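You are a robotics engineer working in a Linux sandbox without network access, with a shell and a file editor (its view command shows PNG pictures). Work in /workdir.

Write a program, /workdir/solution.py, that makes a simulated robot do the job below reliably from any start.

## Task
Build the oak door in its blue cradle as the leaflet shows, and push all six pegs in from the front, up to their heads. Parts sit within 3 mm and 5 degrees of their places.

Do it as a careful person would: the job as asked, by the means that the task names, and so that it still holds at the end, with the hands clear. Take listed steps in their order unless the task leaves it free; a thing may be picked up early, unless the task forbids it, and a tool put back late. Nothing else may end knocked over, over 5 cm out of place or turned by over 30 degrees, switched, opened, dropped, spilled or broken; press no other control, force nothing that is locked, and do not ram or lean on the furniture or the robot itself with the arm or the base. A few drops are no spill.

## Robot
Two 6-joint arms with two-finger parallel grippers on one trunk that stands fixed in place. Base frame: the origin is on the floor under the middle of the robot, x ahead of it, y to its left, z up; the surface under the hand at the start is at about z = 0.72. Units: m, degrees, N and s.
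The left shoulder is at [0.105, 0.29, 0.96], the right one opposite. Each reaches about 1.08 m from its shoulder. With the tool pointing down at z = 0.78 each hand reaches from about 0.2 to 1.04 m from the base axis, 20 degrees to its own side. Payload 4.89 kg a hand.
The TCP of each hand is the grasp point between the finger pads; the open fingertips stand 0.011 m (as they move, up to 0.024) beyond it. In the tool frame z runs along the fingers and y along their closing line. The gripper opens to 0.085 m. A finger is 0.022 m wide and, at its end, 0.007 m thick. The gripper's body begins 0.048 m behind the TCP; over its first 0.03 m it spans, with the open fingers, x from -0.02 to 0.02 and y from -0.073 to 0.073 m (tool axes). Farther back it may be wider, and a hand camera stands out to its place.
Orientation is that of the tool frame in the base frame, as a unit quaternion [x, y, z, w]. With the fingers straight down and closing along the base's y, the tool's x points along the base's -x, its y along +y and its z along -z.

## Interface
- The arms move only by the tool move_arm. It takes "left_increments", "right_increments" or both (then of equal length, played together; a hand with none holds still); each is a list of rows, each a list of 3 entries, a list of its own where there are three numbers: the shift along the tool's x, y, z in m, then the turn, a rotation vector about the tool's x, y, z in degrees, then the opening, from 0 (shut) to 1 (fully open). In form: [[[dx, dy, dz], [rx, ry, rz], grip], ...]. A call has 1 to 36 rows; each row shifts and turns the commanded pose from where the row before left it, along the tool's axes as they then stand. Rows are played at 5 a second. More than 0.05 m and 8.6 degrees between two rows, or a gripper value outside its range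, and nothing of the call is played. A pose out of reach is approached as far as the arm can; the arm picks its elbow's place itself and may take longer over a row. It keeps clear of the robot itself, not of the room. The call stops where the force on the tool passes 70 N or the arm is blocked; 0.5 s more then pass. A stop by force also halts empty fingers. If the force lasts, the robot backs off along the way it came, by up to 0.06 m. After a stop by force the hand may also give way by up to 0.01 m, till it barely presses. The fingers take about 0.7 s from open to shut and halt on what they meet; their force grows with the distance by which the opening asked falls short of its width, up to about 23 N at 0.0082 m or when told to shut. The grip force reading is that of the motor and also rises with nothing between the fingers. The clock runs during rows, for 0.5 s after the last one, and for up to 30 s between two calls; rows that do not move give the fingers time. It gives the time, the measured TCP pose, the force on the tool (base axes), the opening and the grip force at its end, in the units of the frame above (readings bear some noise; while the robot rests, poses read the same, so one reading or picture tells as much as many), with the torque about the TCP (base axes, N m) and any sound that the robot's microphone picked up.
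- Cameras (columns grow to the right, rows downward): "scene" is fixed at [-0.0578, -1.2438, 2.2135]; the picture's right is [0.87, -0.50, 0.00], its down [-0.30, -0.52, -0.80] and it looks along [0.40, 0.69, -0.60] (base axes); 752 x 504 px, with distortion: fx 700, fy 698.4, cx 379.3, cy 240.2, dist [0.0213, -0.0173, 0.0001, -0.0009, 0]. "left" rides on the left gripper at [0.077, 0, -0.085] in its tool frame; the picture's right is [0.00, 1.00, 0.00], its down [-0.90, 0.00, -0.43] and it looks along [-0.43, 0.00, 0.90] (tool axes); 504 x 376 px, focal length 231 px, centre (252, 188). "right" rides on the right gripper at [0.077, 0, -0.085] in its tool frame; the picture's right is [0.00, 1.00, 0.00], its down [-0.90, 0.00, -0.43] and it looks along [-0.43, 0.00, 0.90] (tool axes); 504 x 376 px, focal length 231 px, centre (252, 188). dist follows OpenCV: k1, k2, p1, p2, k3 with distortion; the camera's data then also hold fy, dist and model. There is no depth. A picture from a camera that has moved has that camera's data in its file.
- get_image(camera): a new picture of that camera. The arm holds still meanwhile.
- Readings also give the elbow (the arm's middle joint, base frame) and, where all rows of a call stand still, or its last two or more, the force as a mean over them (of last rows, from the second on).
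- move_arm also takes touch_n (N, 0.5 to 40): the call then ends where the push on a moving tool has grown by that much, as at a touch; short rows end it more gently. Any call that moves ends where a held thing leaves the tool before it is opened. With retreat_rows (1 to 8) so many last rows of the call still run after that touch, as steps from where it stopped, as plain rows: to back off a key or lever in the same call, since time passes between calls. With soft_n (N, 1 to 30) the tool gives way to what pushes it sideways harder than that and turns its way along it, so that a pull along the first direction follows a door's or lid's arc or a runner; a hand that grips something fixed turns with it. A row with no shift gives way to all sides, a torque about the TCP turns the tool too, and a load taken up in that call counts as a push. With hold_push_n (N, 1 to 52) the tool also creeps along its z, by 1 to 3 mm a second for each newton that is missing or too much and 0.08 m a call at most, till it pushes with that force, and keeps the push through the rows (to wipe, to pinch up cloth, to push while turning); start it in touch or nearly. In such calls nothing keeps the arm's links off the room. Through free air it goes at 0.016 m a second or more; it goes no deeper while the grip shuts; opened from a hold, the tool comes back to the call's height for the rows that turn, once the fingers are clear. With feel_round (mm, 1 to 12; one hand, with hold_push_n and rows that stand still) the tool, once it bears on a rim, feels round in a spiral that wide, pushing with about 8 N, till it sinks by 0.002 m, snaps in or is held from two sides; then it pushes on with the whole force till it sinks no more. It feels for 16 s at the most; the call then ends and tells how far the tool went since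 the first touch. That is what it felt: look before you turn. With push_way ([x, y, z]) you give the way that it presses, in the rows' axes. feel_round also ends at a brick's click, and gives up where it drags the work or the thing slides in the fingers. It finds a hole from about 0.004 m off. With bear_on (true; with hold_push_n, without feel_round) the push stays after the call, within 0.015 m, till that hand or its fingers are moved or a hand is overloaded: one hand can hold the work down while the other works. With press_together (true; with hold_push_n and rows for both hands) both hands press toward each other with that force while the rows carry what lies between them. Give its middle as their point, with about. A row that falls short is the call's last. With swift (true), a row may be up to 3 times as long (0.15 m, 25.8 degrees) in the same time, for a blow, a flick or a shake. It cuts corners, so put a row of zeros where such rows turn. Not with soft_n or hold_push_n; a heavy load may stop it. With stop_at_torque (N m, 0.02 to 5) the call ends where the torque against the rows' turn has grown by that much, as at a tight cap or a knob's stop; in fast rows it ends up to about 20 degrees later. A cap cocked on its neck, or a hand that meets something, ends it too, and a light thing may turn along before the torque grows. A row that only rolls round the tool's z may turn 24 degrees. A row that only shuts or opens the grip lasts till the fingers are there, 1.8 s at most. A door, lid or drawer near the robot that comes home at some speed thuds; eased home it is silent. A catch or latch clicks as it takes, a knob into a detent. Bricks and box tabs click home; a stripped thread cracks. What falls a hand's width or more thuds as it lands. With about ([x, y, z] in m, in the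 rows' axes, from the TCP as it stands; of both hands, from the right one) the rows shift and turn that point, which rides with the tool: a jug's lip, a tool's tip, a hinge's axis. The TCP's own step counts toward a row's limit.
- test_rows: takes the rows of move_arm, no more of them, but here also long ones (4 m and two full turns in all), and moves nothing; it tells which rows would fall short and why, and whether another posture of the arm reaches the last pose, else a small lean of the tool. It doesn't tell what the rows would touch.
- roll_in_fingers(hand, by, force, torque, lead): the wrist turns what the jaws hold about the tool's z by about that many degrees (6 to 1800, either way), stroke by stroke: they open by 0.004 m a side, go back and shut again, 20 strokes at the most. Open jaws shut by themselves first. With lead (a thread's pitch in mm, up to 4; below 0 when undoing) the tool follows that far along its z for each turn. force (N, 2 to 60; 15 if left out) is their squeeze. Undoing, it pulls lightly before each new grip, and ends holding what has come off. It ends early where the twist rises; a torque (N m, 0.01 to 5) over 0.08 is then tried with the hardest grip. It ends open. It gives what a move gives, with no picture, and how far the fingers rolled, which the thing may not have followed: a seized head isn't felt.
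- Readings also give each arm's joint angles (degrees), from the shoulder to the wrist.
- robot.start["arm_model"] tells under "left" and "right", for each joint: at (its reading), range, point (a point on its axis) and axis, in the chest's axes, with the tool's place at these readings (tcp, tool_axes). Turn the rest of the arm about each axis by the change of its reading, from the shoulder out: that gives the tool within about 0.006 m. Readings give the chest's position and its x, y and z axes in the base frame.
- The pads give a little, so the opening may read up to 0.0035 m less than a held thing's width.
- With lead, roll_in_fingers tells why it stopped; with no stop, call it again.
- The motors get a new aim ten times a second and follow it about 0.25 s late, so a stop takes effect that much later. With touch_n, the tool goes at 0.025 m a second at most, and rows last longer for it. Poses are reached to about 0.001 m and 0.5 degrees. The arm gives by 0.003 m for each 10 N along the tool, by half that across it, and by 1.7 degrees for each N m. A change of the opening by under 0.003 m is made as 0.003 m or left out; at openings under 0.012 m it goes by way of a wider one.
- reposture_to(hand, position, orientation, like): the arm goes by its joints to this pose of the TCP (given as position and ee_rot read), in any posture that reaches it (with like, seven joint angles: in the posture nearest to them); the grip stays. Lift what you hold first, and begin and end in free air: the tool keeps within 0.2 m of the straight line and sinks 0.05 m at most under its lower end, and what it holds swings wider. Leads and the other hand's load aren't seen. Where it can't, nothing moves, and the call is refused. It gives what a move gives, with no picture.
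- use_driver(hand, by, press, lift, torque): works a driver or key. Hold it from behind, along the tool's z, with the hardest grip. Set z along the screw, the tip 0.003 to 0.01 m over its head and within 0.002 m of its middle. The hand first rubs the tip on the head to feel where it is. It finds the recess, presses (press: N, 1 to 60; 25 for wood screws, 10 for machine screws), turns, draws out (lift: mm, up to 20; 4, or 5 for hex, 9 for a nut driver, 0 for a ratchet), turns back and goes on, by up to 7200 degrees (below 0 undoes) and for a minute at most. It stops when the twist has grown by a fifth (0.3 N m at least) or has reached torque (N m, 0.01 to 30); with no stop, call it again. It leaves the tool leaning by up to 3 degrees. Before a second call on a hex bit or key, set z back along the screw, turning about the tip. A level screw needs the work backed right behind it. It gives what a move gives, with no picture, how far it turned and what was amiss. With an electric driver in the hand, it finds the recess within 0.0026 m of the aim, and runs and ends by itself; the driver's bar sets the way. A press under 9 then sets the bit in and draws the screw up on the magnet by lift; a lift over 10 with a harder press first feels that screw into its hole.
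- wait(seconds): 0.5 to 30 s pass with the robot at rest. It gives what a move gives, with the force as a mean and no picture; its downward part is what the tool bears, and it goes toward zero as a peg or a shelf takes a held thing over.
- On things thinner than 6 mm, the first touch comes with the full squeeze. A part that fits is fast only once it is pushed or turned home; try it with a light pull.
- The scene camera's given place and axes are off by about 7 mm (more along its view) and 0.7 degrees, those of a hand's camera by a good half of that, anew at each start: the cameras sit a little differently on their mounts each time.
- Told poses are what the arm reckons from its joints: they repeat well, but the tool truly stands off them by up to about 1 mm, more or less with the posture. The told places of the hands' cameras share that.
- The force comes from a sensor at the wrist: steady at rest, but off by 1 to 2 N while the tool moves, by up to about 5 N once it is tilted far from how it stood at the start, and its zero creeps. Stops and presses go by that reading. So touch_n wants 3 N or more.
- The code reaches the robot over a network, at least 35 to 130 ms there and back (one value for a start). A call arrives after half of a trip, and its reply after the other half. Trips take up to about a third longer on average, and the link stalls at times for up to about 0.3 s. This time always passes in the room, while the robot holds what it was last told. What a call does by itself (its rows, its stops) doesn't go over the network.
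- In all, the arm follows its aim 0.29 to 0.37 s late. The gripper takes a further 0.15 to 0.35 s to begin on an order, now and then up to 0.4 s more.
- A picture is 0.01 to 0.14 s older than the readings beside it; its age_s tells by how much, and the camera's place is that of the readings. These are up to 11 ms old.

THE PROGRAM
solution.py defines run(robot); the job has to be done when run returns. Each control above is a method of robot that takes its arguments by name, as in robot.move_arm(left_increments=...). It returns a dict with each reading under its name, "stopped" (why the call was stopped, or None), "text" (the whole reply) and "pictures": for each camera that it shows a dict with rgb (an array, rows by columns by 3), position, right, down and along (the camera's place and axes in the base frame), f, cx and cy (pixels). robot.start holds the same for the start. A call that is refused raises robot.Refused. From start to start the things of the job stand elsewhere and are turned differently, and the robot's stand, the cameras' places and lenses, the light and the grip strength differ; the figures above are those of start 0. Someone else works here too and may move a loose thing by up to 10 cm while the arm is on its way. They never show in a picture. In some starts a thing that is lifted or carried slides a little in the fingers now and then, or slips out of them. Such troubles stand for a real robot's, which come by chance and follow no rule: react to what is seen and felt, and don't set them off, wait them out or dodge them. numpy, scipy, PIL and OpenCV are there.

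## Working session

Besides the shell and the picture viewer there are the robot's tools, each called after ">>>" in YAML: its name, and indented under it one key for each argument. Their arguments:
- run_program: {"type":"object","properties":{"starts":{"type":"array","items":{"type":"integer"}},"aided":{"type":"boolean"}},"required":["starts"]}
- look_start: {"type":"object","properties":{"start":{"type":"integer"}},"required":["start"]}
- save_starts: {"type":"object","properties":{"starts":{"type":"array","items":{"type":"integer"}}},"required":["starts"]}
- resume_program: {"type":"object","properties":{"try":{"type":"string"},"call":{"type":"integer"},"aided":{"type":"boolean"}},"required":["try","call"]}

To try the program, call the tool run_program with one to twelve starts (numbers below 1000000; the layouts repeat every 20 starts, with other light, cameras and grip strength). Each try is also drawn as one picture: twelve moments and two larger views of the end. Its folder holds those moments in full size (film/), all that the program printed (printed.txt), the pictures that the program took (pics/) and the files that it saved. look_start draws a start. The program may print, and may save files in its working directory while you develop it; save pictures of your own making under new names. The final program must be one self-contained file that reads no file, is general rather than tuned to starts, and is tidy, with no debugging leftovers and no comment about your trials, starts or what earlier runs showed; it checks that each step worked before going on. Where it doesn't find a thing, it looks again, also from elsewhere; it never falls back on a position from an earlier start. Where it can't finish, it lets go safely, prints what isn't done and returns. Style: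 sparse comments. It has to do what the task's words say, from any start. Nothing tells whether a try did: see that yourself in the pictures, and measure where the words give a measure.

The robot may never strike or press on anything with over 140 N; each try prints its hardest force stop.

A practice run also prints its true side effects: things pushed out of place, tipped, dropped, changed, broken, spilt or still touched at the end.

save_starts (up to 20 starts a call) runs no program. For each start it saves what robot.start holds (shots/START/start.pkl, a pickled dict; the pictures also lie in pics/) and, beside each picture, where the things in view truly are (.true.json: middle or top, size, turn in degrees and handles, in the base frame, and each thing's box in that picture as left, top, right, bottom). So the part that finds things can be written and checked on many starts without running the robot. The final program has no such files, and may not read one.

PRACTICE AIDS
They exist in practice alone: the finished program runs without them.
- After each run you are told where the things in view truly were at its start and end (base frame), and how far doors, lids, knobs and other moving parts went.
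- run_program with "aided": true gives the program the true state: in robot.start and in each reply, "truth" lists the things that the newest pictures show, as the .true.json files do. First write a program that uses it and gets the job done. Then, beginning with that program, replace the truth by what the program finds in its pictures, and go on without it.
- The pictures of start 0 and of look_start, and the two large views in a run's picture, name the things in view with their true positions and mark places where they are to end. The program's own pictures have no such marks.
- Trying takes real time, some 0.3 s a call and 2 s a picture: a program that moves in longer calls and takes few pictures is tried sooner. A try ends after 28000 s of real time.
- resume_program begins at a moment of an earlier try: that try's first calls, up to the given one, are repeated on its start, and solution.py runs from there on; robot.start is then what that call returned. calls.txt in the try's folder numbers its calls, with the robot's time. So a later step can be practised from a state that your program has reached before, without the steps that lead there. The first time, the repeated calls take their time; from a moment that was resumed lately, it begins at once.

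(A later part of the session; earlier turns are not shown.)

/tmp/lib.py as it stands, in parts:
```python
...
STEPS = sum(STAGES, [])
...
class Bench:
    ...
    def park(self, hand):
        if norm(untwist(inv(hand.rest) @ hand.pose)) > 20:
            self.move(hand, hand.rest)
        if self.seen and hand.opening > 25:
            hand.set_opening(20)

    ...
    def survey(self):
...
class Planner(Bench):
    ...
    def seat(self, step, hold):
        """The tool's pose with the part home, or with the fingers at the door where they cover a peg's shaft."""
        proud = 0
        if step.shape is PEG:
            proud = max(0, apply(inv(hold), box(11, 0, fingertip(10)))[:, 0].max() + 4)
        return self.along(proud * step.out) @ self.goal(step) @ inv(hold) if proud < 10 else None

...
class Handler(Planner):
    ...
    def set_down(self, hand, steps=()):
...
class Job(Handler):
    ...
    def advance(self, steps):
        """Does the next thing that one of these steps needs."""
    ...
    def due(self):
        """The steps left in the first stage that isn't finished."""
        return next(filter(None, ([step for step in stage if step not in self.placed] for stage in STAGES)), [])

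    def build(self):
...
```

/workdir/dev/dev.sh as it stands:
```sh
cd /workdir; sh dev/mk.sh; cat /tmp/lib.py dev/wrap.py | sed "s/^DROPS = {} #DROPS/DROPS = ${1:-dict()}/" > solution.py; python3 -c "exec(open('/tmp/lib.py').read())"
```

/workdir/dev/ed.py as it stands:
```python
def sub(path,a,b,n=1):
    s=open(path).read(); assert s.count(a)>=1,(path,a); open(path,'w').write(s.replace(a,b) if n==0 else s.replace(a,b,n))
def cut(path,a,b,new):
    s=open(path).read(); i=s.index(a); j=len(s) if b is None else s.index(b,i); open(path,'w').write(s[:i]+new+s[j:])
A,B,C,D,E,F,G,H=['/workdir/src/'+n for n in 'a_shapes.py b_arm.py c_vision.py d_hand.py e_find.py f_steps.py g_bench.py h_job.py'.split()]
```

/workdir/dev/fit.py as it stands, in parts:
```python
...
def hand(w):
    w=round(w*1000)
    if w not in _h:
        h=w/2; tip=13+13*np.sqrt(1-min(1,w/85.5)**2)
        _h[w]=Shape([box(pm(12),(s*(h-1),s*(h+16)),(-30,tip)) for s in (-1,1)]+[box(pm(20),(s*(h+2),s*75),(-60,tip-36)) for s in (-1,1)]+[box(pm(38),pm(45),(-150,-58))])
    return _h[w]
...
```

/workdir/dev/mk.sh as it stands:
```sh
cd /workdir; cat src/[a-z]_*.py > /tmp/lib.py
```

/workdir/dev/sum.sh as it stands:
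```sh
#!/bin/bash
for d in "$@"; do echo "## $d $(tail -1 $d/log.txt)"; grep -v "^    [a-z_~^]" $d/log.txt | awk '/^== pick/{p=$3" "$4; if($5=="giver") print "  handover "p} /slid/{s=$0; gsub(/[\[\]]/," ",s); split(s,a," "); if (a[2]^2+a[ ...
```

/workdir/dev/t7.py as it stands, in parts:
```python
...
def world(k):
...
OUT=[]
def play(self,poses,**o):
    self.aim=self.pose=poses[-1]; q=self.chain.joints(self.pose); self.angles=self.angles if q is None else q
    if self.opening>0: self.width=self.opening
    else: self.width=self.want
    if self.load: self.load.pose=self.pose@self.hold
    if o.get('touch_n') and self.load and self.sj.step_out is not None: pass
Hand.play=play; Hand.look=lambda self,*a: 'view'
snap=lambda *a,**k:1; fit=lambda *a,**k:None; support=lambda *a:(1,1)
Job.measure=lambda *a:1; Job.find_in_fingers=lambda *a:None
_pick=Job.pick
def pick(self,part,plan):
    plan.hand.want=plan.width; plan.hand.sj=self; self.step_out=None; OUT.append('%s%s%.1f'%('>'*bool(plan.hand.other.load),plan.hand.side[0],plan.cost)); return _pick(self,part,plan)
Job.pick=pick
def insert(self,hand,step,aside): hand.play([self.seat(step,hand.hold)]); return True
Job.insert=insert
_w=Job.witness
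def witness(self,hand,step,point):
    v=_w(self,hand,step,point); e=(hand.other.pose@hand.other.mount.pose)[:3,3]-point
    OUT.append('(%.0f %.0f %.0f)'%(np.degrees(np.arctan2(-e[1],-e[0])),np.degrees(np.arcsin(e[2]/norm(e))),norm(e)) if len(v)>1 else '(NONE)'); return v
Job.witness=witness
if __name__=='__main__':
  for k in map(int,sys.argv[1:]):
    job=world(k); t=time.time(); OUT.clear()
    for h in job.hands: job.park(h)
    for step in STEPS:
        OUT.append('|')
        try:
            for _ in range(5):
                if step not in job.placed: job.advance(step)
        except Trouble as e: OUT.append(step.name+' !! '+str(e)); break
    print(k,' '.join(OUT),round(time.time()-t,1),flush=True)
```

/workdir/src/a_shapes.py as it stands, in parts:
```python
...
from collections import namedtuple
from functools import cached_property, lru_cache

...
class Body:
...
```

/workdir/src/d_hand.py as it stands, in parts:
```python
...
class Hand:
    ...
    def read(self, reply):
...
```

```bash
cd /workdir && cat src/h_job.py; cat dev/ld.py dev/fz.py dev/fz2.py dev/tv.py dev/th.py
```

```text
# ---------------------------------------------------------------- choosing grips

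AROUND = [apply(turn(Z, yaw), X) for yaw in range(0, 360, 45)]
WAYS_OUT = [[48 * Z]] + [[reach * way + 8 * Z, reach * way + 48 * Z] for reach in (15, 40) for way in AROUND]
ATTITUDES = [turn(Z, yaw) @ turn(Y, pitch) @ turn(X, roll)
             for yaw in range(0, 360, 30) for pitch in range(-90, 91, 30) for roll in range(0, 360, 30)]


def ranked(plans):
    return sorted((plan for plan in plans if plan.cost < np.inf), key=lambda plan: plan.cost)


class Planner(Bench):
    def way_out(self, part):
        """The offsets by which a part comes free of what holds it, or None where it is hemmed in."""
        for step in STEPS:
            off = apply(inv(self.cradle.pose), part.pose[:3, 3]) - step.pose[:3, 3]
            inside = norm(np.cross(off, step.out)) < 6 and -4 < off @ step.out < norm(step.way[-1])
            if inside and step.shape is part.shape:
                return [offset - step.out * (off @ step.out) for offset in step.way[::-1]]
        if any(norm((rack.pose - part.pose)[:3, 3]) < 6 for rack in self.racks):
            return [-38 * X - 2.5 * Z if part.shape is PEG else 48 * Z]
        for way in WAYS_OUT:
            offsets = np.linspace(0 * X, way[0], 5)[1:].tolist() + np.linspace(way[0], way[-1], 4).tolist()
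            if spacing(part.shape, [self.along(offset) @ part.pose for offset in offsets], self.scene(part)) > -2.5:
                return way
        return None

    def effort(self, hand, poses, width, part):
        """How awkward some tool poses are for a hand that is open round a part; infinite where it can't take them."""
        qs = [hand.chain.joints(T) for T in poses]
        if any(q is None for q in qs):
            return np.inf
        spheres = hand.spheres(qs, min(OPEN, width + 2 * MARGIN[part.shape]))
        room = min(clearance(*spheres, self.obstacles(part)), gap(spheres, hand.other.parked) - 25)
        if room < 0.5:
            return np.inf
        slack = np.minimum(qs - LIMITS[:, 0], LIMITS[:, 1] - qs).min(0)
        across = max(0, -poses[0][1, 3] * hand.chain.mirror[1])
        return max(0, 10 - room) / 4 + np.clip(25 - slack, 0, None).sum() / 8 + across / 300

    def pickings(self, part, plans):
        """Those of some plans by which a part can be taken from where it lies, easiest first."""
        way, found = self.way_out(part), []
        for plan in plans if way else []:
            pose = part.pose @ inv(plan.hold)
            if pose[2, 2] < 0.05:
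                poses = [pose, pose @ shift(-STANDOFF * Z)] + [self.along(offset) @ pose for offset in way]
                effort = self.effort(plan.hand, poses, plan.width, part) + self.doubt()
                found.append(plan._replace(cost=plan.cost + effort))
        return ranked(found)

    def any_plans(self, shape, hands):
        return [Plan(option.cost, hand, option.hold, option.width) for hand in hands for option in any_grips(shape)]

    def seat(self, step, hold):
        """The tool's pose with the part home, or with the fingers at the door where they cover a peg's shaft."""
        proud = 0
        if step.shape is PEG:
            proud = max(0, apply(inv(hold), box(11, 0, fingertip(10)))[:, 0].max() + 4)
        return self.along(proud * step.out) @ self.goal(step) @ inv(hold) if proud < 10 else None

    def seat_effort(self, hand, part, step, hold, width):
        seat = self.seat(step, hold)
        if seat is None or seat[2, 2] > -0.25:
            return np.inf
        way = [self.along(offset) @ self.goal(step) @ inv(hold) for offset in step.way]
        return self.effort(hand, [seat, seat @ shift(-STANDOFF * Z)] + way, width, part)

    def open_steps(self, part, steps):
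        """The steps that take this part and that no other part is in the way of."""
        others = [other for other in self.loose if other is not part]
        return [step for step in steps if step.shape is part.shape and spacing(
            step.shape, [self.along(share * step.way[-1]) @ self.goal(step) for share in (0, 0.5, 1)], others) > 1]

    def seatings(self, hands, part, steps):
        """The grips with which a part can be brought to a seat, easiest first."""
        plans = []
        for (rank, step), hand, option in itertools.product(enumerate(steps), hands, GRIPS[part.shape]):
            hold = option.hold @ step.facing
            cost = 10 * rank + option.cost + self.seat_effort(hand, part, step, hold, option.width)
            plans += [Plan(cost, hand, hold @ same, option.width) for same in SYMMETRY[part.shape]]
        return ranked(plans)

    def meeting(self, part, giving, takings):
        """A plan for the taker and a pose of the part at which one hand can pass it to the other, or None."""
        margin = 2 * MARGIN[part.shape]
        middle = apply(self.cradle.pose, (-170, np.clip(-self.cradle.pose[1, 3], -330, 200), 0))

        def spheres(plan):
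            balls = hand_balls(round(plan.width + margin))[0]
            centres = [apply(inv(plan.hold), balls[:, :3] - back * Z) for back in (0, 20, STANDOFF)]
            return np.vstack(centres), np.tile(balls[:, 3], 3)

        apart = (t for t in takings if t.hand is not giving.hand and gap(spheres(giving), spheres(t)) > 12)
        for taking in itertools.islice(apart, 6):
            both, options = (giving, taking), []
            for height, attitude in itertools.product((200, 300), ATTITUDES):
                pose = shift(middle + height * Z) @ attitude
                tools = [pose @ inv(plan.hold) for plan in both]
                if max(tool[2, 2] for tool in tools) > 0.1:
                    continue
                qs = [[plan.hand.chain.joints(tool @ shift(-back * Z)) for back in (0, STANDOFF)]
                      for plan, tool in zip(both, tools)]
                if all(q is not None for q in qs[0] + qs[1]):
                    slack = np.minimum(qs - LIMITS[:, 0], LIMITS[:, 1] - qs).min()
                    options.append((min(slack, 35) - height / 20 - self.doubt(), pose, qs))
            for _, pose, qs in sorted(options, key=lambda option: -option[0])[:30]:
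                arms = [plan.hand.spheres(q, plan.width + margin) for plan, q in zip(both, qs)]
                links = [plan.hand.chain.balls(q, ROUGH_HAND[3:]) for plan, q in zip(both, qs)]
                rooms = [clearance(*arm, self.obstacles(part)) for arm in arms]
                rooms += [spacing(part.shape, [pose], self.obstacles(part)), gap(arms[0], links[1]), gap(arms[1], links[0])]
                if min(rooms) > 30:
                    return taking, pose
        return None

    def resting_place(self, hand, steps):
        """An open place on the table for the held part, if possible one from which it can go straight to its seat."""
        part, options = hand.load, []
        for rest, yaw in itertools.product(QUARTER_TURNS, range(0, 90, 30)):
            attitude = turn(Z, yaw) @ rest
            if abs(apply(rest, SPINE[part.shape])[2]) < 0.5 and (attitude @ inv(hand.hold))[2, 2] < -0.4:
                lo, hi = np.sort(apply(attitude, part.shape.corners), axis=0)[[0, -1]]
                for x, y in itertools.product(np.arange(-290 - lo[0], -60, 45), np.arange(-480 - lo[1], 480 - hi[1], 60)):
                    pose = self.cradle.pose @ shift(x, y, -lo[2]) @ attitude
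                    room = spacing(part.shape, [pose], self.scene(part))
                    options.append((min(room, 80) - abs(pose[1, 3]) / 12 + 5 * self.doubt(), room, pose))
        tools = (pose @ inv(hand.hold) for _, room, pose in sorted(options, key=lambda option: -option[0]) if room > 15)
        easy = (T for T in tools if self.effort(hand, [T, T @ shift(-STANDOFF * Z), shift(50 * Z) @ T], hand.width, part) < 6)
        tools, held = list(itertools.islice(easy, 12)), part.pose
        finals = self.seatings(self.hands, part, steps)
        for tool in tools:
            part.pose = tool @ hand.hold
            if self.pickings(part, finals):
                tools = [tool]
                break
        part.pose = held
        if not tools:
            raise Trouble("there is no room to put the part down")
        return tools[0]


# ---------------------------------------------------------------- handling parts

class Handler(Planner):
    def pick(self, part, plan):
        hand, giver = plan.hand, self.holder()
        if not giver:
            self.park(hand.other)
        hand.opening = opening = plan.width + 2 * MARGIN[part.shape]
        self.move(hand, part.pose @ inv(plan.hold) @ shift(-STANDOFF * Z))
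        before, scene, views = part.pose, self.scene(), [hand.look()]
        if giver:
            views.append(giver.look())
            self.find_in_fingers(giver, views)
        elif part.shape is STILE:
            hand.claim = [hand.chain.joints(part.pose @ inv(plan.hold))]
            views += filter(None, [self.glance(hand.other, part.pose[:3, 3], 0, 38, 330)])
            hand.claim = []
            snap(views, part, scene, lattice((0, 110), 1), part.pose, 0.01)
        snap(views, part, scene, lattice((6, 6), 1), reluctance=0.05)
        fit(views, {part: (1.5, 0.5)}, scene, reaches=COARSE[1:], arm_error=(0.2, 0.04))
        if giver:
            giver.hold = inv(giver.pose) @ part.pose
        if support(views, part, scene)[0] < 0.27 or abs(part.corners() - apply(before, part.shape.corners)).max() > 12:
            raise Trouble("the part isn't where it was")
        grasp, way = part.pose @ inv(plan.hold), self.way_out(part) or WAYS_OUT[0]
        hand.slide(grasp @ shift(-0.75 * STANDOFF * Z), 6)
        hand.aim = between(hand.aim, hand.pose, 0.6)
        hand.slide(grasp, 5, touch_n=8)
        if norm((hand.pose - grasp)[:3, 3]) < 4:
            hand.set_opening(0)
        if not -7.5 < hand.width - plan.width < 2 or hand.width < 6:
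            hand.set_opening(opening)
            hand.back_off()
            raise Trouble("the fingers didn't close on the part")
        if giver:
            self.release(giver)
        # The pads square the part up and centre it between them.
        hand.load, hand.hold = part, twist(untwist(inv(hand.pose) @ grasp) * (1, 0, 1, 0, 1, 0)) @ plan.hold
        if giver:
            return self.park(giver)
        self.park(hand.other)
        start = hand.aim
        for offset in way:
            if hand.slide(self.along(offset) @ start, 6, touch_n=20):
                self.release(hand)
                raise Trouble("the part didn't come free")

    def release(self, hand):
        opening = hand.width + 2 * MARGIN[hand.load.shape]
        hand.load = None
        hand.set_opening(opening)
        hand.back_off()

    def find_in_fingers(self, hand, views):
        """Searches the ways in which a part can slide between the pads; gives how firmly its pose is then known."""
        part, pads = hand.load, hand.pose @ shift((fingertip(hand.width) - 8) * Z)
        size = norm(part.shape.hi)
        reach, turning, step = (4, 25, 0.5) if part.shape is PEG else (20, 12, 2)
        slides = lattice((reach, 0, reach / 2 + 2, 0, turning), (step, 1, step, 1, np.degrees(step / size), 1))
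        part.pose = hand.pose @ hand.hold
        snap(views, part, self.scene(), slides, pads, 0.1 if part.shape is PEG else 0.06)
        return firmness((step, 0.7, step, 0.12, np.degrees(1.3 * step / size), 0.12), inv(pads) @ part.pose)

    def hand_over(self, giver, steps):
        """Passes the held part to the other hand, for its seat or for a better grip of this one."""
        part, taker = giver.load, giver.other
        giving, finals = Plan(0, giver, giver.hold, giver.width), self.seatings(self.hands, part, steps)
        found = self.meeting(part, giving, finals)
        if not found:
            options = ranked(self.any_plans(part.shape, [taker]))[:400:3]
            meetings = (self.meeting(part, giving, [option]) for option in options)
            found = next((m for m in meetings if m and self.meeting(part, m[0], finals)), None)
        if found:
            self.park(taker)
            self.move(giver, found[1] @ inv(giver.hold))
            self.pick(part, found[0])
        return bool(found)

    def set_down(self, hand, steps=()):
        tool = self.resting_place(hand, steps)
        self.park(hand.other)
        self.move(hand, shift(40 * Z) @ tool)
        hand.slide(shift(8 * Z) @ tool, 6, touch_n=5)
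        hand.slide(shift(-15 * Z) @ hand.aim, 2, touch_n=4)
        self.release(hand)


# ---------------------------------------------------------------- the job

AIMS = [(0, 0), (0, 0), (0, 1.5), (0, -1.5), (1.5, 0), (-1.5, 0)]


class Job(Handler):
    def fetch(self, steps):
        """Picks up a part for one of these steps, if possible with a grip that takes it to its seat."""
        def turn_of(part):
            wanted = [step.shape for step in steps].index(part.shape)
            in_seat = any(norm((part.pose - self.goal(step))[:3, 3]) < 30 for step in steps)
            return not in_seat, wanted, part.pose[0, 3] - part.pose[1, 3] / 9

        parts = [p for p in self.loose if p.pose[2, 3] > 0 and any(p.shape is step.shape for step in steps)]
        finals = {}
        for part in sorted(parts, key=turn_of):
            finals[part] = self.seatings(self.hands, part, self.open_steps(part, steps))
            for plan in self.pickings(part, finals[part]):
                return self.pick(part, plan)
        for part in sorted(finals, key=lambda part: not finals[part]):
            plans = self.pickings(part, self.any_plans(part.shape, self.hands))
            passable = (plan for plan in plans[:60] if part.shape is not PEG and self.meeting(part, plan, finals[part]))
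            for plan in itertools.chain(passable, plans):
                return self.pick(part, plan)
        raise Trouble(f"no hand can take a part for the {steps[0].name}")

    def over(self, hand, step, offset):
        return self.along(offset) @ self.goal(step) @ inv(hand.hold)

    def witness(self, hand, step):
        """This hand's view and the other hand's, which looks along the closing line."""
        part, seat = hand.load, self.seat(step, hand.hold)
        point = part.pose[:3, 3] - (abs(step.out) @ part.shape.hi - 3) * step.out
        sideways = abs(hand.pose[:3, 1] @ self.cradle.pose[:3, 1]) > 0.7
        way = (76 * hand.chain.mirror[1], 22, 200) if sideways else (0, 20, 260)
        hand.claim = [q for q in map(hand.chain.joints, (seat, seat @ shift(-STANDOFF * Z))) if q is not None]
        other = self.glance(hand.other, point, *way, self.scene(part) + [Body(hand_shape(round(hand.width)), hand.pose)])
        hand.claim = []
        return [hand.look()] + [other] * bool(other)

    def locate(self, hand, views):
        """Measures the held part against the door; tells how far it is from where it was thought to be."""
        part, before = hand.load, hand.load.corners()
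        if self.measure(views, part, self.find_in_fingers(hand, views)) < 0.2:
            raise Trouble("the part doesn't show in the fingers")
        hand.hold = inv(hand.pose) @ part.pose
        return abs(part.corners() - before).max()

    def line_up(self, hand, step):
        if step.shape is PEG:
            return self.line_up_peg(hand, step)
        self.move(hand, self.over(hand, step, step.way[0]))
        for _ in range(3):
            if self.locate(hand, self.witness(hand, step)) < 5 or not self.can_seat(hand, step):
                break
            hand.slide(self.over(hand, step, step.way[0]), 5, touch_n=6)

    def line_up_peg(self, hand, step):
        """A peg shows poorly against the door, so it is measured against the cradle first."""
        peg = hand.load
        for _ in range(3):
            self.move(hand, self.over(hand, step, (-130, 0, 78 - step.pose[2, 3])))
            views = [hand.look()]
            fit(views, {peg: self.find_in_fingers(hand, views)}, self.scene(), arm_error=(0.01, 0.002))
            hand.hold = inv(hand.pose) @ peg.pose
            if not self.can_seat(hand, step):
                return
            self.move(hand, self.over(hand, step, step.way[0]))
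            view = hand.look()
            self.measure([view])
            peg.pose = view.hand.pose @ hand.hold
            if support([view], peg, self.scene())[0] > 0.3:
                hand.hold = inv(hand.pose) @ peg.pose
                return
        raise Trouble("the peg doesn't show in the fingers")

    def can_seat(self, hand, step):
        return self.seat_effort(hand, hand.load, step, hand.hold, hand.width) < np.inf

    def place(self, hand, step):
        """Lines the held part up by eye and pushes it home; after a miss it backs off and looks again."""
        part = hand.load
        for offset in AIMS:
            self.line_up(hand, step)
            if not self.can_seat(hand, step):
                return
            if self.insert(hand, step, offset @ np.array([Y, np.cross(step.out, Y)])) and self.looks_seated(hand, step):
                self.release(hand)
                return self.check(step, part, [hand.look() for hand in self.hands])
            for point in step.way[::-1]:
                hand.slide(self.over(hand, step, point), 5, touch_n=20)
        raise Trouble(f"the {step.name} doesn't go in")

    def insert(self, hand, step, aside):
        *way, last = [self.over(hand, step, point + aside) for point in step.way]
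        if any(hand.slide(pose, 4, touch_n=6) for pose in way):
            return False
        hand.settle(last, self.along(8 * step.out)[:3, 3], 0.6 if step.shape is PEG else 1)
        seat, out = self.seat(step, hand.hold), self.along(step.out)[:3, 3]

        def short():
            return out @ (hand.pose - seat)[:3, 3] + step.sway

        def push(force):
            return hand.slide(shift(-(short() + 3 + step.sway / 2) * out) @ hand.aim, 2.5, touch_n=force)

        home = 3.5 + 0.6 * step.sway
        push(6)
        if step.shape is PEG and short() > 17:
            return False
        # Each stop leaves the hand where the chamfers have steered it, so a new push goes on from there.
        for force in (10, 13, 13) if short() > home or step.shape is PEG else ():
            if not push(force) or short() < home:
                break
        if short() > home and step.shape is not PEG:
            hand.play([hand.aim] * 3, hold_push_n=10, feel_round=3, push_way=(-out @ hand.aim[:3, :3]).tolist())
            hand.aim = hand.pose
            push(12)
        return short() < home

    def looks_seated(self, hand, step):
        """Whether the part has come along with the hand, so that it is safe to let go."""
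        if step.shape is PEG:
            return support([hand.look()], hand.load, [])[0] > 0.25
        self.locate(hand, [hand.look(), hand.other.look()])
        return norm((hand.load.pose - self.goal(step))[:3, 3]) < 6

    def check(self, step, part, views):
        """Counts a step as done if its part shows in its seat."""
        part.pose = self.goal(step)
        snap(views, part, self.scene(), np.outer(range(-1, 16), np.r_[step.out, 0, 0, 0]), self.cradle.pose, 0.02)
        if self.measure(views, part, (2, 0.6)) < (0.35 if step.shape is PEG else 0.25):
            raise Trouble(f"the {step.name} doesn't show in its place")
        off = (part.corners() - apply(self.goal(step), part.shape.corners)) @ self.cradle.pose[:3, :3]
        if (off @ step.out).max() < (4.5 if step.shape is PANEL else 2) and abs(off).max() < 5:
            self.loose.remove(part)
            self.placed[step] = part

    def advance(self, steps):
        """Does the next thing that one of these steps needs."""
        hand = self.holder()
        if hand is None:
            return self.fetch(steps)
        part = hand.load
        steps = self.open_steps(part, steps)
        for step in steps:
            effort, same = min(((self.seat_effort(hand, part, step, hand.hold @ same, hand.width), same)
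                                for same in SYMMETRY[part.shape]), key=lambda option: option[0])
            if effort < np.inf:
                hand.hold, part.pose = hand.hold @ same, part.pose @ same
                return self.place(hand, step)
        if not (steps and part.shape is not PEG and self.hand_over(hand, steps)):
            self.set_down(hand, steps)

    def due(self):
        """The steps left in the first stage that isn't finished."""
        return next(filter(None, ([step for step in stage if step not in self.placed] for stage in STAGES)), [])

    def build(self):
        for _ in range(90):
            steps, done = self.due(), len(self.placed)
            if not steps:
                return
            try:
                self.advance(steps)
            except Trouble:
                self.setbacks += 1
                if self.setbacks > 8:
                    raise
                if self.holder() and self.setbacks % 3 == 0:
                    self.set_down(self.holder(), steps)
                if not self.holder():
                    self.take_stock()
            if len(self.placed) > done:
                self.setbacks = 0


def run(robot):
    job = Job(robot)
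    job.survey()
    job.build()
    for hand in job.hands:
        job.park(hand)
exec(open('/tmp/lib.py').read())
import pickle,time,sys,glob,json
sys.path.insert(0,'/workdir/dev'); from show import tile
np.set_printoptions(suppress=True,linewidth=200,precision=2)
OFF={0:(0,0),1:(-50,-250),15:(-50,-250),2:(-50,-50),11:(-50,-50),3:(0,-100),4:(0,-500),5:(-150,50),13:(0,-200),19:(0,-200),**{k:(-50,-150) for k in (6,10,16,17)}}
def trueC(k):
    o=OFF.get(k%20,(0,0)); return shift(890+o[0],350+o[1],720)
def load(path):
    D=pickle.load(open(path,'rb')); mounts={}; views=[]
    for d in D:
        m=mounts.setdefault(d['side'],Body(None,d['mount']))
        views.append(View(dict(rgb=d['rgb'],f=d['f'],cx=d['c'][0]+.5,cy=d['c'][1]+.5),m,[Body(hand_shape(d.get('w',(85,85))[i]),p) for i,p in enumerate(d['hands'])]))
    return views,mounts
def draw(view,bodies,sc=2,crop=(0,0,504,300),scene=None):
    im=cv2.resize(view.image.astype(np.uint8)[:,:,::-1],None,fx=sc,fy=sc,interpolation=cv2.INTER_CUBIC)
    for b in bodies:
        P=apply(b.pose,b.shape.points); D=b.shape.steps@b.pose[:3,:3].T
        ok=view.shows(P,scene or bodies) if b is not view.hand else np.ones(len(P),bool)
        a,c=[(view.project(P[ok]+q*.3*D[ok])+.5)*sc-.5 for q in (-1,1)]
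        for p,q in zip(a,c): cv2.line(im,tuple((p*16).astype(int)),tuple((q*16).astype(int)),(0,255,0),1,cv2.LINE_AA,4)
    return cv2.rotate(im[int(crop[1]*sc):int(crop[3]*sc),int(crop[0]*sc):int(crop[2]*sc)],cv2.ROTATE_180)
def loadfit(path):
    d=pickle.load(open(path,'rb')); M={}
    V=[View(dict(rgb=v['rgb'],f=v['f'],cx=v['c'][0]+.5,cy=v['c'][1]+.5),M.setdefault(v['side'],Body(None,v['mount'])),[Body(hand_shape(w),p) for w,p in zip(v['w'],v['hands'])]) for v in d['views']]
    return V,[Body(globals()[n] if n else None,p) for n,p in d['bodies']],d
def zoom(view,bodies,scene,centre,half=(55,40),sc=6):
    im=cv2.resize(view.image.astype(np.uint8)[:,:,::-1],None,fx=sc,fy=sc,interpolation=cv2.INTER_CUBIC)
    for i,b in enumerate(bodies):
        P,D=view.outline(b,scene); a,c=[(view.project(P+q*.25*D)+.5)*sc-.5 for q in (-1,1)]
        for p,q in zip(a,c): cv2.line(im,tuple((p*16).astype(int)),tuple((q*16).astype(int)),(0,255,0) if i==0 else (255,255,0),1,cv2.LINE_AA,4)
    c=view.project(centre)*sc
    return cv2.rotate(cv2.getRectSubPix(im,(int(2*half[0]*sc),int(2*half[1]*sc)),tuple(map(float,c))),cv2.ROTATE_180)
def loadstate(run,call=None,robot=None):
    k=int(run.split('start')[1])%20; f=sorted(glob.glob(f'/workdir/runs/{run}/state*.pkl'))
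    st=pickle.load(open(f[-1] if call is None else f'/workdir/runs/{run}/state{call:03d}.pkl','rb'))
    class R: pass
    r=R(); r.start=pickle.load(open(f'/workdir/shots/{k}/start.pkl','rb')); job=Job(r); job.seen=True; job.cradle.pose=np.array(st['cradle'])
    mk=lambda L:[Body(globals()[n],np.array(p)) for n,p in L]
    job.loose,job.racks=mk(st['loose']),mk(st['racks']); job.placed={s:Body(s.shape,np.array(st['placed'][s.name])) for s in STEPS if s.name in st['placed']}
    for h,d in zip(job.hands,st['hands']):
        h.mount.pose=np.array(d['mount']); h.aim=h.pose=np.array(d['aim']); h.opening=d['opening']; h.width=max(h.opening,10); h.brink=d['brink']; h.angles=h.chain.joints(h.pose)
        if d['load'] is not None: h.load=job.loose[d['load']]; h.hold=np.array(d['hold'])
    return job
import cv2,sys,numpy as np
ims=[cv2.imread(p) for p in sys.argv[1:]]
ims=[cv2.resize(i,(756,564),interpolation=cv2.INTER_AREA) for i in ims]
if len(ims)%2: ims.append(ims[0]*0)
cv2.imwrite('/workdir/v/a.png',np.vstack([np.hstack(ims[i:i+2]) for i in range(0,len(ims),2)]))
exec(open('/workdir/dev/ld.py').read())
# zoomed raw + stored overlay around first body: RUN:FIT ...
rows=[]
for a in sys.argv[1:]:
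    run,n=a.split(':'); V,B,d=loadfit(f'/workdir/runs/{run}/fit{int(n):03d}.pkl'); ims=[]
    for i,v in enumerate(V):
        c=v.project(B[0].pose[:3,3]); h=int(30*150/norm(v.eye()-B[0].pose[:3,3]))+8
        raw=cv2.getRectSubPix(v.image.astype(np.uint8)[:,:,::-1].copy(),(2*h,int(1.5*h)),tuple(map(float,c)))
        ov=cv2.getRectSubPix(cv2.rotate(cv2.imread(f'/workdir/runs/{run}/fit{int(n):03d}_{i}.jpg'),cv2.ROTATE_180),(4*h,2*int(1.5*h)),tuple(map(float,c*2+.5)))
        ims+=[cv2.rotate(cv2.resize(x,(360,270),interpolation=cv2.INTER_CUBIC),cv2.ROTATE_180) for x in (raw,ov)]
    rows.append(np.hstack((ims+[ims[0]*0]*2)[:4]))
cv2.imwrite('/workdir/v/a.png',np.vstack(rows))
exec(open('/workdir/dev/ld.py').read())
# RUN:TOUR:view,view ... raw and oak mask
ims=[]
for a in sys.argv[1:]:
    run,n,idx=a.split(':'); V,B,d=loadfit(f'/workdir/runs/{run}/tour{n}.pkl')
    for i in map(int,idx.split(',')):
        v=V[i]; m=oak(v,B[0].pose)
        ims+=[cv2.rotate(x[:300],cv2.ROTATE_180) for x in (v.image.astype(np.uint8)[:,:,::-1],np.dstack([m*255]*3).astype(np.uint8))]
ims+=[ims[0]*0]*(-len(ims)%4)
cv2.imwrite('/workdir/v/a.png',cv2.resize(np.vstack([np.hstack(ims[i:i+4]) for i in range(0,len(ims),4)]),None,fx=.8,fy=.8,interpolation=cv2.INTER_AREA))
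exec(open('/workdir/dev/ld.py').read())
ims=[]
for a in sys.argv[1:]:
    run,n=a.split(':'); V,B,d=loadfit(f'/workdir/runs/{run}/tour{n}.pkl'); t=time.time()
    H=Hunt(V,B[0].pose); parts=[b for b in B if b.shape in SYMMETRY]; sc=[]
    for p in parts:
        H.assume([b for b in B if b is not p]); sc.append(H.agreement(p.shape,p.pose[None])[0])
    sup=[support(V,p,B)[0] for p in parts]
    print(run,len(V),'t%.1f'%(time.time()-t),np.round(sc,2),np.round(sup,2))
    p=parts[np.argmin(np.add(sc,sup))]; H.assume([b for b in B if b is not p]); t=time.time(); H.find(p)
    print('   t%.1f'%(time.time()-t),p.pose[:3,3].round(1),p.pose[2,:3],'agree %.2f'%H.agreement(p.shape,p.pose[None])[0],np.round(support(V,p,B),2),[round((hollowness if p.shape in HOLLOWS else evidence)(V,Body(p.shape,p.pose@f),H.known),1) for f in [np.eye(4)]+HALF_TURNS])
    for v in sorted(V,key=lambda v:-support([v],p,B)[1])[:2]:
        h=norm(p.shape.hi)*240/norm(v.eye()-p.pose[:3,3])+8; ims.append(cv2.resize(zoom(v,[p],B,p.pose[:3,3],(h,h*.7),max(2,int(200/h))),(380,266),interpolation=cv2.INTER_AREA))
cv2.imwrite('/workdir/v/a.png',tile(ims,4))
```

```bash
cd /workdir && export OMP_NUM_THREADS=1 OPENBLAS_NUM_THREADS=1 && python3 - <<'EOF'
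exec(open('dev/ed.py').read())
T='/workdir/dev/t7.py'
cut(T,"snap=lambda",None,'''snap=lambda *a,**k:1; fit=lambda *a,**k:None; support=lambda *a:(1,1)
Job.measure=lambda *a:1; Job.find_in_fingers=lambda *a:None
class FV:
    def __init__(s,h): s.hand=Body(None,h.pose)
Hand.look=lambda self,*a: FV(self)
_pick=Job.pick
def pick(self,part,plan):
    plan.hand.want=plan.width; plan.hand.sj=self; self.step_out=None; OUT.append('%s%s%.1f'%('>'*bool(plan.hand.other.load),plan.hand.side[0],plan.cost)); return _pick(self,part,plan)
Job.pick=pick
def insert(self,hand,step,aside): hand.play([self.seat(step,hand.hold)]); return True
Job.insert=insert
_w=Job.witness
def witness(self,hand,step):
    v=_w(self,hand,step); OUT.append('' if len(v)>1 else '(NONE)'); return v
Job.witness=witness
_sd=Job.set_down
def sd(self,*a): OUT.append('DOWN'); return _sd(self,*a)
Job.set_down=sd
def dry(job,n=60):
    for h in job.hands: job.park(h)
    for _ in range(n):
        steps=job.due(); done=len(job.placed)
        if not steps: break
        try: job.advance(steps)
        except Trouble as e: OUT.append(steps[0].name+' !! '+str(e)); break
        if len(job.placed)>done: OUT.append('|')
if __name__=='__main__':
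  for k in map(int,sys.argv[1:]):
    job=world(k); t=time.time(); OUT.clear(); dry(job)
    print(k,' '.join(filter(None,OUT)),round(time.time()-t,1),flush=True)
''')
EOF
sh dev/mk.sh; (timeout 500 python3 dev/t7.py 0 1 2 3 > /tmp/o1 2>&1 & timeout 500 python3 dev/t7.py 4 5 6 13 > /tmp/o2 2>&1; wait); cat /tmp/o1 /tmp/o2
```

```text
0 l0.0 | l0.0 | l2.2 | l0.0 | l2.1 | l6.6 | l1.1 | l2.4 | l2.4 | l2.4 | l2.4 | l2.6 | l2.7 | 24.4
1 l0.0 | l0.0 | l2.9 | l0.0 | l4.7 | r4.4 | l1.0 | l2.9 | r2.8 | r2.4 | l3.3 | r2.8 | r2.4 | 18.5
2 l0.0 | l0.0 | l2.4 | l0.0 | l0.1 | l2.5 | l0.0 | l2.4 | l2.4 | l2.5 | l2.6 | l2.7 | l2.8 | 21.7
3 l0.0 | l0.0 | l3.6 | l0.0 | l3.7 | r0.6 >l4.3 | l1.8 | l2.4 | l2.5 | l2.6 | l2.8 | l2.9 | l3.0 | 23.7
4 r0.3 | l0.0 | r6.7 | l2.0 | r6.3 | r3.0 | r2.1 | r2.5 | r2.4 | r2.4 | r2.5 | r2.4 | r2.4 | 19.9
5 l0.0 | l0.0 | l1.1 | l0.0 | l0.0 | l0.0 | l0.0 | l2.6 | l2.4 | l2.4 | l2.4 | l2.4 | l2.5 | 23.9
6 l1.2 | l0.0 | l3.3 | l0.0 | l1.6 | l6.6 | l0.0 | l2.5 | l2.7 | r2.6 | l2.9 | l3.1 | r2.6 | 23.1
13 l2.1 | l0.0 | l4.4 | l0.0 | l7.2 | r0.5 >l6.8 | l2.1 | l2.7 | l2.8 | r2.4 | l3.1 | l3.2 | r2.4 | 19.9
```

```bash
cd /workdir && python3 - <<'EOF'
exec(open('dev/ed.py').read())
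cut(H,"\n\ndef run(robot):",None,'''
    def finish(self):
        """Puts down whatever is held and takes the hands away, as far as that can be done."""
        for action, hand in itertools.product((self.put_away, self.withdraw, self.park), self.hands):
            with suppress(Trouble, self.robot.Refused):
                action(hand)

    def put_away(self, hand):
        if hand.load:
            self.set_down(hand)


def run(robot):
    job = Job(robot)
    try:
        job.survey()
        job.build()
    except (Trouble, robot.Refused) as trouble:
        print("Stopped:", trouble)
    job.finish()
    left = [step.name for step in STEPS if step not in job.placed]
    print("Not done: " + ", ".join(left) if left else "The door is built and all six pegs are in.")
''')
sub(A,"from functools","from contextlib import suppress\nfrom functools")
EOF
sh dev/dev.sh; cp -r src /tmp/src_v4
```

```text
(no output)
```

>>> run_program:
  starts: [20,21,22,26,27,29,30]

```text
start 20: the program ran to its end; ended at 879 s after 420 calls; force stops 0; side effects: none; picture: runs/015_start20/film.png
truly, at the start (base frame, m): grooved door stile middle [0.76, 0.354, 0.742], turned -92.0 degrees; grooved door stile middle [0.683, 0.317, 0.742], turned -91.0 degrees; end door rail middle [0.71, 0.64, 0.823], turned -90.0 degrees; centre door rail middle [0.91, 0.64, 0.823], turned -90.0 degrees; end door rail middle [0.81, 0.64, 0.823], turned -90.0 degrees; raised door panel middle [0.84, 0.03, 0.798], turned -90.0 degrees; raised door panel middle [0.92, 0.03, 0.798], turned -90.0 degrees; square headed peg middle [0.741, 0.115, 0.753], turned -90.0 degrees; square headed peg middle [0.741, 0.077, 0.753], turned -90.0 degrees; square headed peg middle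 [0.741, 0.039, 0.753], turned -90.0 degrees; square headed peg middle [0.741, 0.001, 0.753], turned -90.0 degrees; square headed peg middle [0.741, -0.037, 0.753], turned -90.0 degrees; square headed peg middle [0.741, -0.075, 0.753], turned -90.0 degrees
truly, at the end (base frame, m): grooved door stile middle [0.89, 0.35, 0.792], turned 90.0 degrees; grooved door stile middle [0.89, 0.35, 0.967], turned -90.0 degrees; end door rail middle [0.89, 0.508, 0.88], turned -90.0 degrees; centre door rail middle [0.89, 0.35, 0.88], turned -90.0 degrees; end door rail middle [0.89, 0.192, 0.88], turned 90.0 degrees; raised door panel middle [0.89, 0.429, 0.879], turned 90.0 degrees; raised door panel middle [0.89, 0.27, 0.879], turned -90.0 degrees; square headed peg middle [0.882, 0.507, 0.798], turned -90.0 degrees; square headed peg middle [0.882, 0.35, 0.798], turned -90.0 degrees; square headed peg middle [0.882, 0.192, 0.798], turned -90.0 degrees; square headed peg middle [0.882, 0.508, 0.962], turned -92.0 degrees; square headed peg middle [0.882, 0.35, 0.962], turned -92.0 degrees; square headed peg middle [0.882, 0.192, 0.962], turned -87.0 degrees
The door is built and all six pegs are in.

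start 21: the program ran to its end; ended at 761 s after 362 calls; force stops 0; side effects: none; picture: runs/015_start21/film.png
truly, at the start (base frame, m): grooved door stile middle [0.738, 0.156, 0.742], turned -104.0 degrees; grooved door stile middle [0.619, 0.093, 0.742], turned -101.0 degrees; end door rail middle [0.66, 0.39, 0.823], turned -90.0 degrees; centre door rail middle [0.86, 0.39, 0.823], turned -90.0 degrees; end door rail middle [0.76, 0.39, 0.823], turned -90.0 degrees; raised door panel middle [0.79, -0.22, 0.798], turned -90.0 degrees; raised door panel middle [0.87, -0.22, 0.798], turned -90.0 degrees; square headed peg middle [0.691, -0.135, 0.753], turned -90.0 degrees; square headed peg middle [0.691, -0.173, 0.753], turned -90.0 degrees; square headed peg middle [0.691, -0.211, 0.753], turned -90.0 degrees; square headed peg middle [0.691, -0.249, 0.753], turned -90.0 degrees; square headed peg middle [0.691, -0.287, 0.753], turned -90.0 degrees; square headed peg middle [0.691, -0.325, 0.753], turned -90.0 degrees
truly, at the end (base frame, m): grooved door stile middle [0.84, 0.1, 0.792], turned -90.0 degrees; grooved door stile middle [0.84, 0.1, 0.967], turned -90.0 degrees; end door rail middle [0.84, 0.258, 0.88], turned -90.0 degrees; centre door rail middle [0.84, 0.1, 0.88], turned -90.0 degrees; end door rail middle [0.84, -0.058, 0.88], turned 90.0 degrees; raised door panel middle [0.84, 0.18, 0.879], turned -90.0 degrees; raised door panel middle [0.84, 0.022, 0.879], turned -90.0 degrees; square headed peg middle [0.832, 0.258, 0.798], turned -90.0 degrees; square headed peg middle [0.832, 0.1, 0.798], turned -90.0 degrees; square headed peg middle [0.832, -0.057, 0.798], turned -90.0 degrees; square headed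 peg middle [0.831, 0.258, 0.962], turned -91.0 degrees; square headed peg middle [0.832, 0.101, 0.962], turned -90.0 degrees; square headed peg middle [0.832, -0.057, 0.962], turned -90.0 degrees
The door is built and all six pegs are in.

start 22: the program ran to its end; ended at 736 s after 351 calls; force stops 0; side effects: none; picture: runs/015_start22/film.png
truly, at the start (base frame, m): grooved door stile middle [0.716, 0.345, 0.742], turned -97.0 degrees; grooved door stile middle [0.625, 0.341, 0.742], turned -100.0 degrees; end door rail middle [0.66, 0.59, 0.823], turned -90.0 degrees; centre door rail middle [0.86, 0.59, 0.823], turned -90.0 degrees; end door rail middle [0.76, 0.59, 0.823], turned -90.0 degrees; raised door panel middle [0.79, -0.02, 0.798], turned -90.0 degrees; raised door panel middle [0.87, -0.02, 0.798], turned -90.0 degrees; square headed peg middle [0.691, 0.065, 0.753], turned -90.0 degrees; square headed peg middle [0.691, 0.027, 0.753], turned -90.0 degrees; square headed peg middle [0.691, -0.011, 0.753], turned -90.0 degrees; square headed peg middle [0.691, -0.049, 0.753], turned -90.0 degrees; square headed peg middle [0.691, -0.087, 0.753], turned -90.0 degrees; square headed peg middle [0.691, -0.125, 0.753], turned -90.0 degrees; door leaflet middle [1.019, 0.076, 0.853], turned -90.0 degrees
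truly, at the end (base frame, m): grooved door stile middle [0.84, 0.3, 0.792], turned -90.0 degrees; grooved door stile middle [0.84, 0.3, 0.967], turned -90.0 degrees; end door rail middle [0.84, 0.458, 0.88], turned -90.0 degrees; centre door rail middle [0.84, 0.3, 0.88], turned -90.0 degrees; end door rail middle [0.84, 0.142, 0.88], turned 90.0 degrees; raised door panel middle [0.84, 0.379, 0.879], turned -90.0 degrees; raised door panel middle [0.84, 0.22, 0.879], turned -90.0 degrees; square headed peg middle [0.832, 0.457, 0.798], turned -90.0 degrees; square headed peg middle [0.832, 0.3, 0.798], turned -89.0 degrees; square headed peg middle [0.832, 0.143, 0.798], turned -90.0 degrees; square headed peg middle [0.831, 0.457, 0.962], turned -88.0 degrees; square headed peg middle [0.832, 0.3, 0.962], turned -91.0 degrees; square headed peg middle [0.832, 0.142, 0.962], turned -90.0 degrees
The door is built and all six pegs are in.

start 26: the program ran to its end; ended at 577 s after 279 calls; force stops 0; side effects: door peg is still touched; picture: runs/015_start26/film.png
truly, at the start (base frame, m): grooved door stile middle [0.774, 0.196, 0.742], turned -93.0 degrees; grooved door stile middle [0.605, 0.212, 0.742], turned -95.0 degrees; end door rail middle [0.66, 0.49, 0.823], turned -90.0 degrees; centre door rail middle [0.86, 0.49, 0.823], turned -90.0 degrees; end door rail middle [0.76, 0.49, 0.823], turned -90.0 degrees; raised door panel middle [0.79, -0.12, 0.798], turned -90.0 degrees; raised door panel middle [0.87, -0.12, 0.798], turned -90.0 degrees; square headed peg middle [0.691, -0.035, 0.753], turned -90.0 degrees; square headed peg middle [0.691, -0.073, 0.753], turned -90.0 degrees; square headed peg middle [0.691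, -0.111, 0.753], turned -90.0 degrees; square headed peg middle [0.691, -0.149, 0.753], turned -90.0 degrees; square headed peg middle [0.691, -0.187, 0.753], turned -90.0 degrees; square headed peg middle [0.691, -0.225, 0.753], turned -90.0 degrees
truly, at the end (base frame, m): grooved door stile middle [0.84, 0.2, 0.792], turned -90.0 degrees; grooved door stile middle [0.84, 0.2, 0.967], turned -90.0 degrees; end door rail middle [0.84, 0.358, 0.88], turned -90.0 degrees; centre door rail middle [0.839, 0.2, 0.88], turned -90.0 degrees; end door rail middle [0.84, 0.043, 0.88], turned 90.0 degrees; raised door panel middle [0.84, 0.278, 0.879], turned -90.0 degrees; raised door panel middle [0.84, 0.121, 0.879], turned -90.0 degrees; square headed peg middle [0.832, 0.357, 0.798], turned -90.0 degrees; square headed peg middle [0.776, 0.201, 1.004], turned -90.0 degrees; square headed peg middle [0.691, -0.111, 0.753], turned -90.0 degrees; square headed peg middle [0.691, -0.149, 0.753], turned -90.0 degrees; square headed peg middle [0.691, -0.187, 0.753], turned -90.0 degrees; square headed peg middle [0.691, -0.225, 0.753], turned -90.0 degrees
Stopped: there is no room to put the part down
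Not done: lower centre peg, lower right peg, upper left peg, upper centre peg, upper right peg

start 27: the program ran to its end; ended at 514 s after 205 calls; force stops 0; side effects: door peg is still touched; picture: runs/015_start27/film.png
truly, at the start (base frame, m): grooved door stile middle [0.78, 0.378, 0.742], turned -96.0 degrees; grooved door stile middle [0.705, 0.324, 0.742], turned -93.0 degrees; end door rail middle [0.71, 0.64, 0.823], turned -90.0 degrees; centre door rail middle [0.91, 0.64, 0.823], turned -90.0 degrees; end door rail middle [0.81, 0.64, 0.823], turned -90.0 degrees; raised door panel middle [0.84, 0.03, 0.798], turned -90.0 degrees; raised door panel middle [0.92, 0.03, 0.798], turned -90.0 degrees; square headed peg middle [0.741, 0.115, 0.753], turned -90.0 degrees; square headed peg middle [0.741, 0.077, 0.753], turned -90.0 degrees; square headed peg middle [0.741, 0.039, 0.753], turned -90.0 degrees; square headed peg middle [0.741, 0.001, 0.753], turned -90.0 degrees; square headed peg middle [0.741, -0.037, 0.753], turned -90.0 degrees; square headed peg middle [0.741, -0.075, 0.753], turned -90.0 degrees
truly, at the end (base frame, m): grooved door stile middle [0.89, 0.35, 0.792], turned -90.0 degrees; grooved door stile middle [0.89, 0.35, 0.967], turned 90.0 degrees; end door rail middle [0.89, 0.508, 0.88], turned -90.0 degrees; centre door rail middle [0.89, 0.35, 0.88], turned -90.0 degrees; end door rail middle [0.891, 0.192, 0.88], turned 91.0 degrees; raised door panel middle [0.89, 0.431, 0.879], turned 90.0 degrees; raised door panel middle [0.89, 0.27, 0.879], turned -90.0 degrees; square headed peg middle [0.732, 0.508, 1.002], turned -90.0 degrees; square headed peg middle [0.741, 0.077, 0.753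], turned -90.0 degrees; square headed peg middle [0.741, 0.039, 0.753], turned -90.0 degrees; square headed peg middle [0.741, 0.001, 0.753], turned -90.0 degrees; square headed peg middle [0.741, -0.037, 0.753], turned -90.0 degrees; square headed peg middle [0.741, -0.075, 0.753], turned -90.0 degrees
Stopped: there is no room to put the part down
Not done: lower left peg, lower centre peg, lower right peg, upper left peg, upper centre peg, upper right peg

start 29: the program ran to its end; ended at 913 s after 476 calls; force stops 0; side effects: none; picture: runs/015_start29/film.png
truly, at the start (base frame, m): grooved door stile middle [0.789, 0.35, 0.742], turned -98.0 degrees; grooved door stile middle [0.661, 0.373, 0.742], turned -93.0 degrees; end door rail middle [0.71, 0.64, 0.823], turned -90.0 degrees; centre door rail middle [0.91, 0.64, 0.823], turned -90.0 degrees; end door rail middle [0.81, 0.64, 0.823], turned -90.0 degrees; raised door panel middle [0.84, 0.03, 0.798], turned -90.0 degrees; raised door panel middle [0.92, 0.03, 0.798], turned -90.0 degrees; square headed peg middle [0.741, 0.115, 0.753], turned -90.0 degrees; square headed peg middle [0.741, 0.077, 0.753], turned -90.0 degrees; square headed peg middle [0.741, 0.039, 0.753], turned -90.0 degrees; square headed peg middle [0.741, 0.001, 0.753], turned -90.0 degrees; square headed peg middle [0.741, -0.037, 0.753], turned -90.0 degrees; square headed peg middle [0.741, -0.075, 0.753], turned -90.0 degrees
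truly, at the end (base frame, m): grooved door stile middle [0.89, 0.351, 0.792], turned -90.0 degrees; grooved door stile middle [0.89, 0.351, 0.967], turned -90.0 degrees; end door rail middle [0.89, 0.508, 0.88], turned -90.0 degrees; centre door rail middle [0.89, 0.351, 0.88], turned -90.0 degrees; end door rail middle [0.89, 0.193, 0.88], turned 90.0 degrees; raised door panel middle [0.89, 0.43, 0.879], turned 90.0 degrees; raised door panel middle [0.89, 0.271, 0.879], turned -90.0 degrees; square headed peg middle [0.881, 0.508, 0.798], turned -89.0 degrees; square headed peg middle [0.882, 0.351, 0.798], turned -91.0 degrees; square headed peg middle [0.882, 0.194, 0.798], turned -90.0 degrees; square headed peg middle [0.881, 0.509, 0.962], turned -91.0 degrees; square headed peg middle [0.882, 0.351, 0.962], turned -91.0 degrees; square headed peg middle [0.882, 0.193, 0.962], turned -87.0 degrees
The door is built and all six pegs are in.

start 30: the program ran to its end; ended at 573 s after 251 calls; force stops 0; side effects: door peg is still touched; picture: runs/015_start30/film.png
truly, at the start (base frame, m): grooved door stile middle [0.738, 0.177, 0.742], turned -78.0 degrees; grooved door stile middle [0.62, 0.151, 0.742], turned -92.0 degrees; end door rail middle [0.66, 0.49, 0.823], turned -90.0 degrees; centre door rail middle [0.86, 0.49, 0.823], turned -90.0 degrees; end door rail middle [0.76, 0.49, 0.823], turned -90.0 degrees; raised door panel middle [0.79, -0.12, 0.798], turned -90.0 degrees; raised door panel middle [0.87, -0.12, 0.798], turned -90.0 degrees; square headed peg middle [0.691, -0.035, 0.753], turned -90.0 degrees; square headed peg middle [0.691, -0.073, 0.753], turned -90.0 degrees; square headed peg middle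 [0.691, -0.111, 0.753], turned -90.0 degrees; square headed peg middle [0.691, -0.149, 0.753], turned -90.0 degrees; square headed peg middle [0.691, -0.187, 0.753], turned -90.0 degrees; square headed peg middle [0.691, -0.225, 0.753], turned -90.0 degrees
truly, at the end (base frame, m): grooved door stile middle [0.84, 0.2, 0.792], turned -90.0 degrees; grooved door stile middle [0.841, 0.2, 0.967], turned -90.0 degrees; end door rail middle [0.84, 0.357, 0.88], turned -89.0 degrees; centre door rail middle [0.84, 0.2, 0.88], turned -90.0 degrees; end door rail middle [0.841, 0.042, 0.88], turned 90.0 degrees; raised door panel middle [0.841, 0.278, 0.879], turned -90.0 degrees; raised door panel middle [0.84, 0.12, 0.879], turned -90.0 degrees; square headed peg middle [0.833, 0.357, 0.798], turned -90.0 degrees; square headed peg middle [0.833, 0.2, 0.798], turned -90.0 degrees; square headed peg middle [0.777, 0.043, 1.001], turned -90.0 degrees; square headed peg middle [0.691, -0.149, 0.753], turned -90.0 degrees; square headed peg middle [0.691, -0.187, 0.753], turned -90.0 degrees; square headed peg middle [0.691, -0.225, 0.753], turned -90.0 degrees; door leaflet middle [1.036, -0.054, 0.853], turned -93.0 degrees
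Stopped: there is no room to put the part down
Not done: lower right peg, upper left peg, upper centre peg, upper right peg
```

```bash
cd /workdir && sh dev/sum.sh runs/015_start* | cut -c1-140 | head -120
```

```text
## runs/015_start20 done real 606s
 [stile left] #30 lost at [-83. 3. 158.]  of 8 
 [stile left] HUNT stile True tour 2 [-115. 3. 23.] up [-0. 0. 1.] sup 0.85 agree 0.69
 [stile left] !! TROUBLE the fingers didn't close on the part
 [stile left] slid [-0. 6. -0.] views 2
 [centre left] slid [ 4. 6. -1.2] views 2
 [panel left] slid [-0. 8. -1.2] views 2
 placed 13
## runs/015_start21 done real 539s
 [stile left] INSERT upper stile MISS goal [ 0.1 -0.1 247.5] part [ 0.5 -0.6 251.1]
 [peg right] looks_seated -> False
 placed 13
## runs/015_start22 done real 516s
 [peg left] looks_seated -> False
 [peg left] looks_seated -> False
 placed 13
## runs/015_start26 done real 429s
 [peg left] !! TROUBLE the peg doesn't show in the fingers
 [peg left] looks_seated -> False
 [peg left] !! TROUBLE the peg doesn't show in the fingers
 [peg left] !! TROUBLE the peg doesn't show in the fingers
 [peg left] == set_down real 413s
 [peg left] !! TROUBLE there is no room to put the part down
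 [peg left] == set_down real 417s
 [peg left] !! TROUBLE there is no room to put the part down
 [peg left] !! TROUBLE the left hand has no free way
 placed 8
## runs/015_start27 done real 382s
 [peg left] slid [-1. -1. -6.9] views 1
 [peg left] == set_down real 352s
 [peg left] !! TROUBLE there is no room to put the part down
 [peg left] == set_down real 356s
 [peg left] !! TROUBLE there is no room to put the part down
 [peg left] == set_down real 359s
 [peg left] !! TROUBLE there is no room to put the part down
 [peg left] == set_down real 363s
 [peg left] !! TROUBLE there is no room to put the part down
 [peg left] == set_down real 366s
 [peg left] !! TROUBLE there is no room to put the part down
 [peg left] !! TROUBLE the left hand has no free way
 placed 7
## runs/015_start29 done real 673s
 [peg left] looks_seated -> False
 [peg left] looks_seated -> False
 [peg left] looks_seated -> False
 [peg left] looks_seated -> False
 [peg left] looks_seated -> False
 [peg left] looks_seated -> False
 [peg left] looks_seated -> False
 [peg left] looks_seated -> False
 [peg left] looks_seated -> False
 [peg left] looks_seated -> False
 [peg left] !! TROUBLE the lower right peg doesn't go in
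 [peg left] looks_seated -> False
 [peg left] looks_seated -> False
 [peg left] INSERT lower right peg MISS goal [ -8.5 -157. 78.1] part [ -29.3 -157.3 75.7]
 placed 13
## runs/015_start30 done real 412s
 [peg right] == set_down real 385s
 [peg right] !! TROUBLE there is no room to put the part down
 [peg right] == set_down real 388s
 [peg right] !! TROUBLE there is no room to put the part down
 [peg right] == set_down real 391s
 [peg right] !! TROUBLE there is no room to put the part down
 [peg right] == set_down real 394s
 [peg right] !! TROUBLE there is no room to put the part down
 [peg right] == set_down real 397s
 [peg right] !! TROUBLE there is no room to put the part down
 [peg right] !! TROUBLE the right hand has no free way
 placed 9
```

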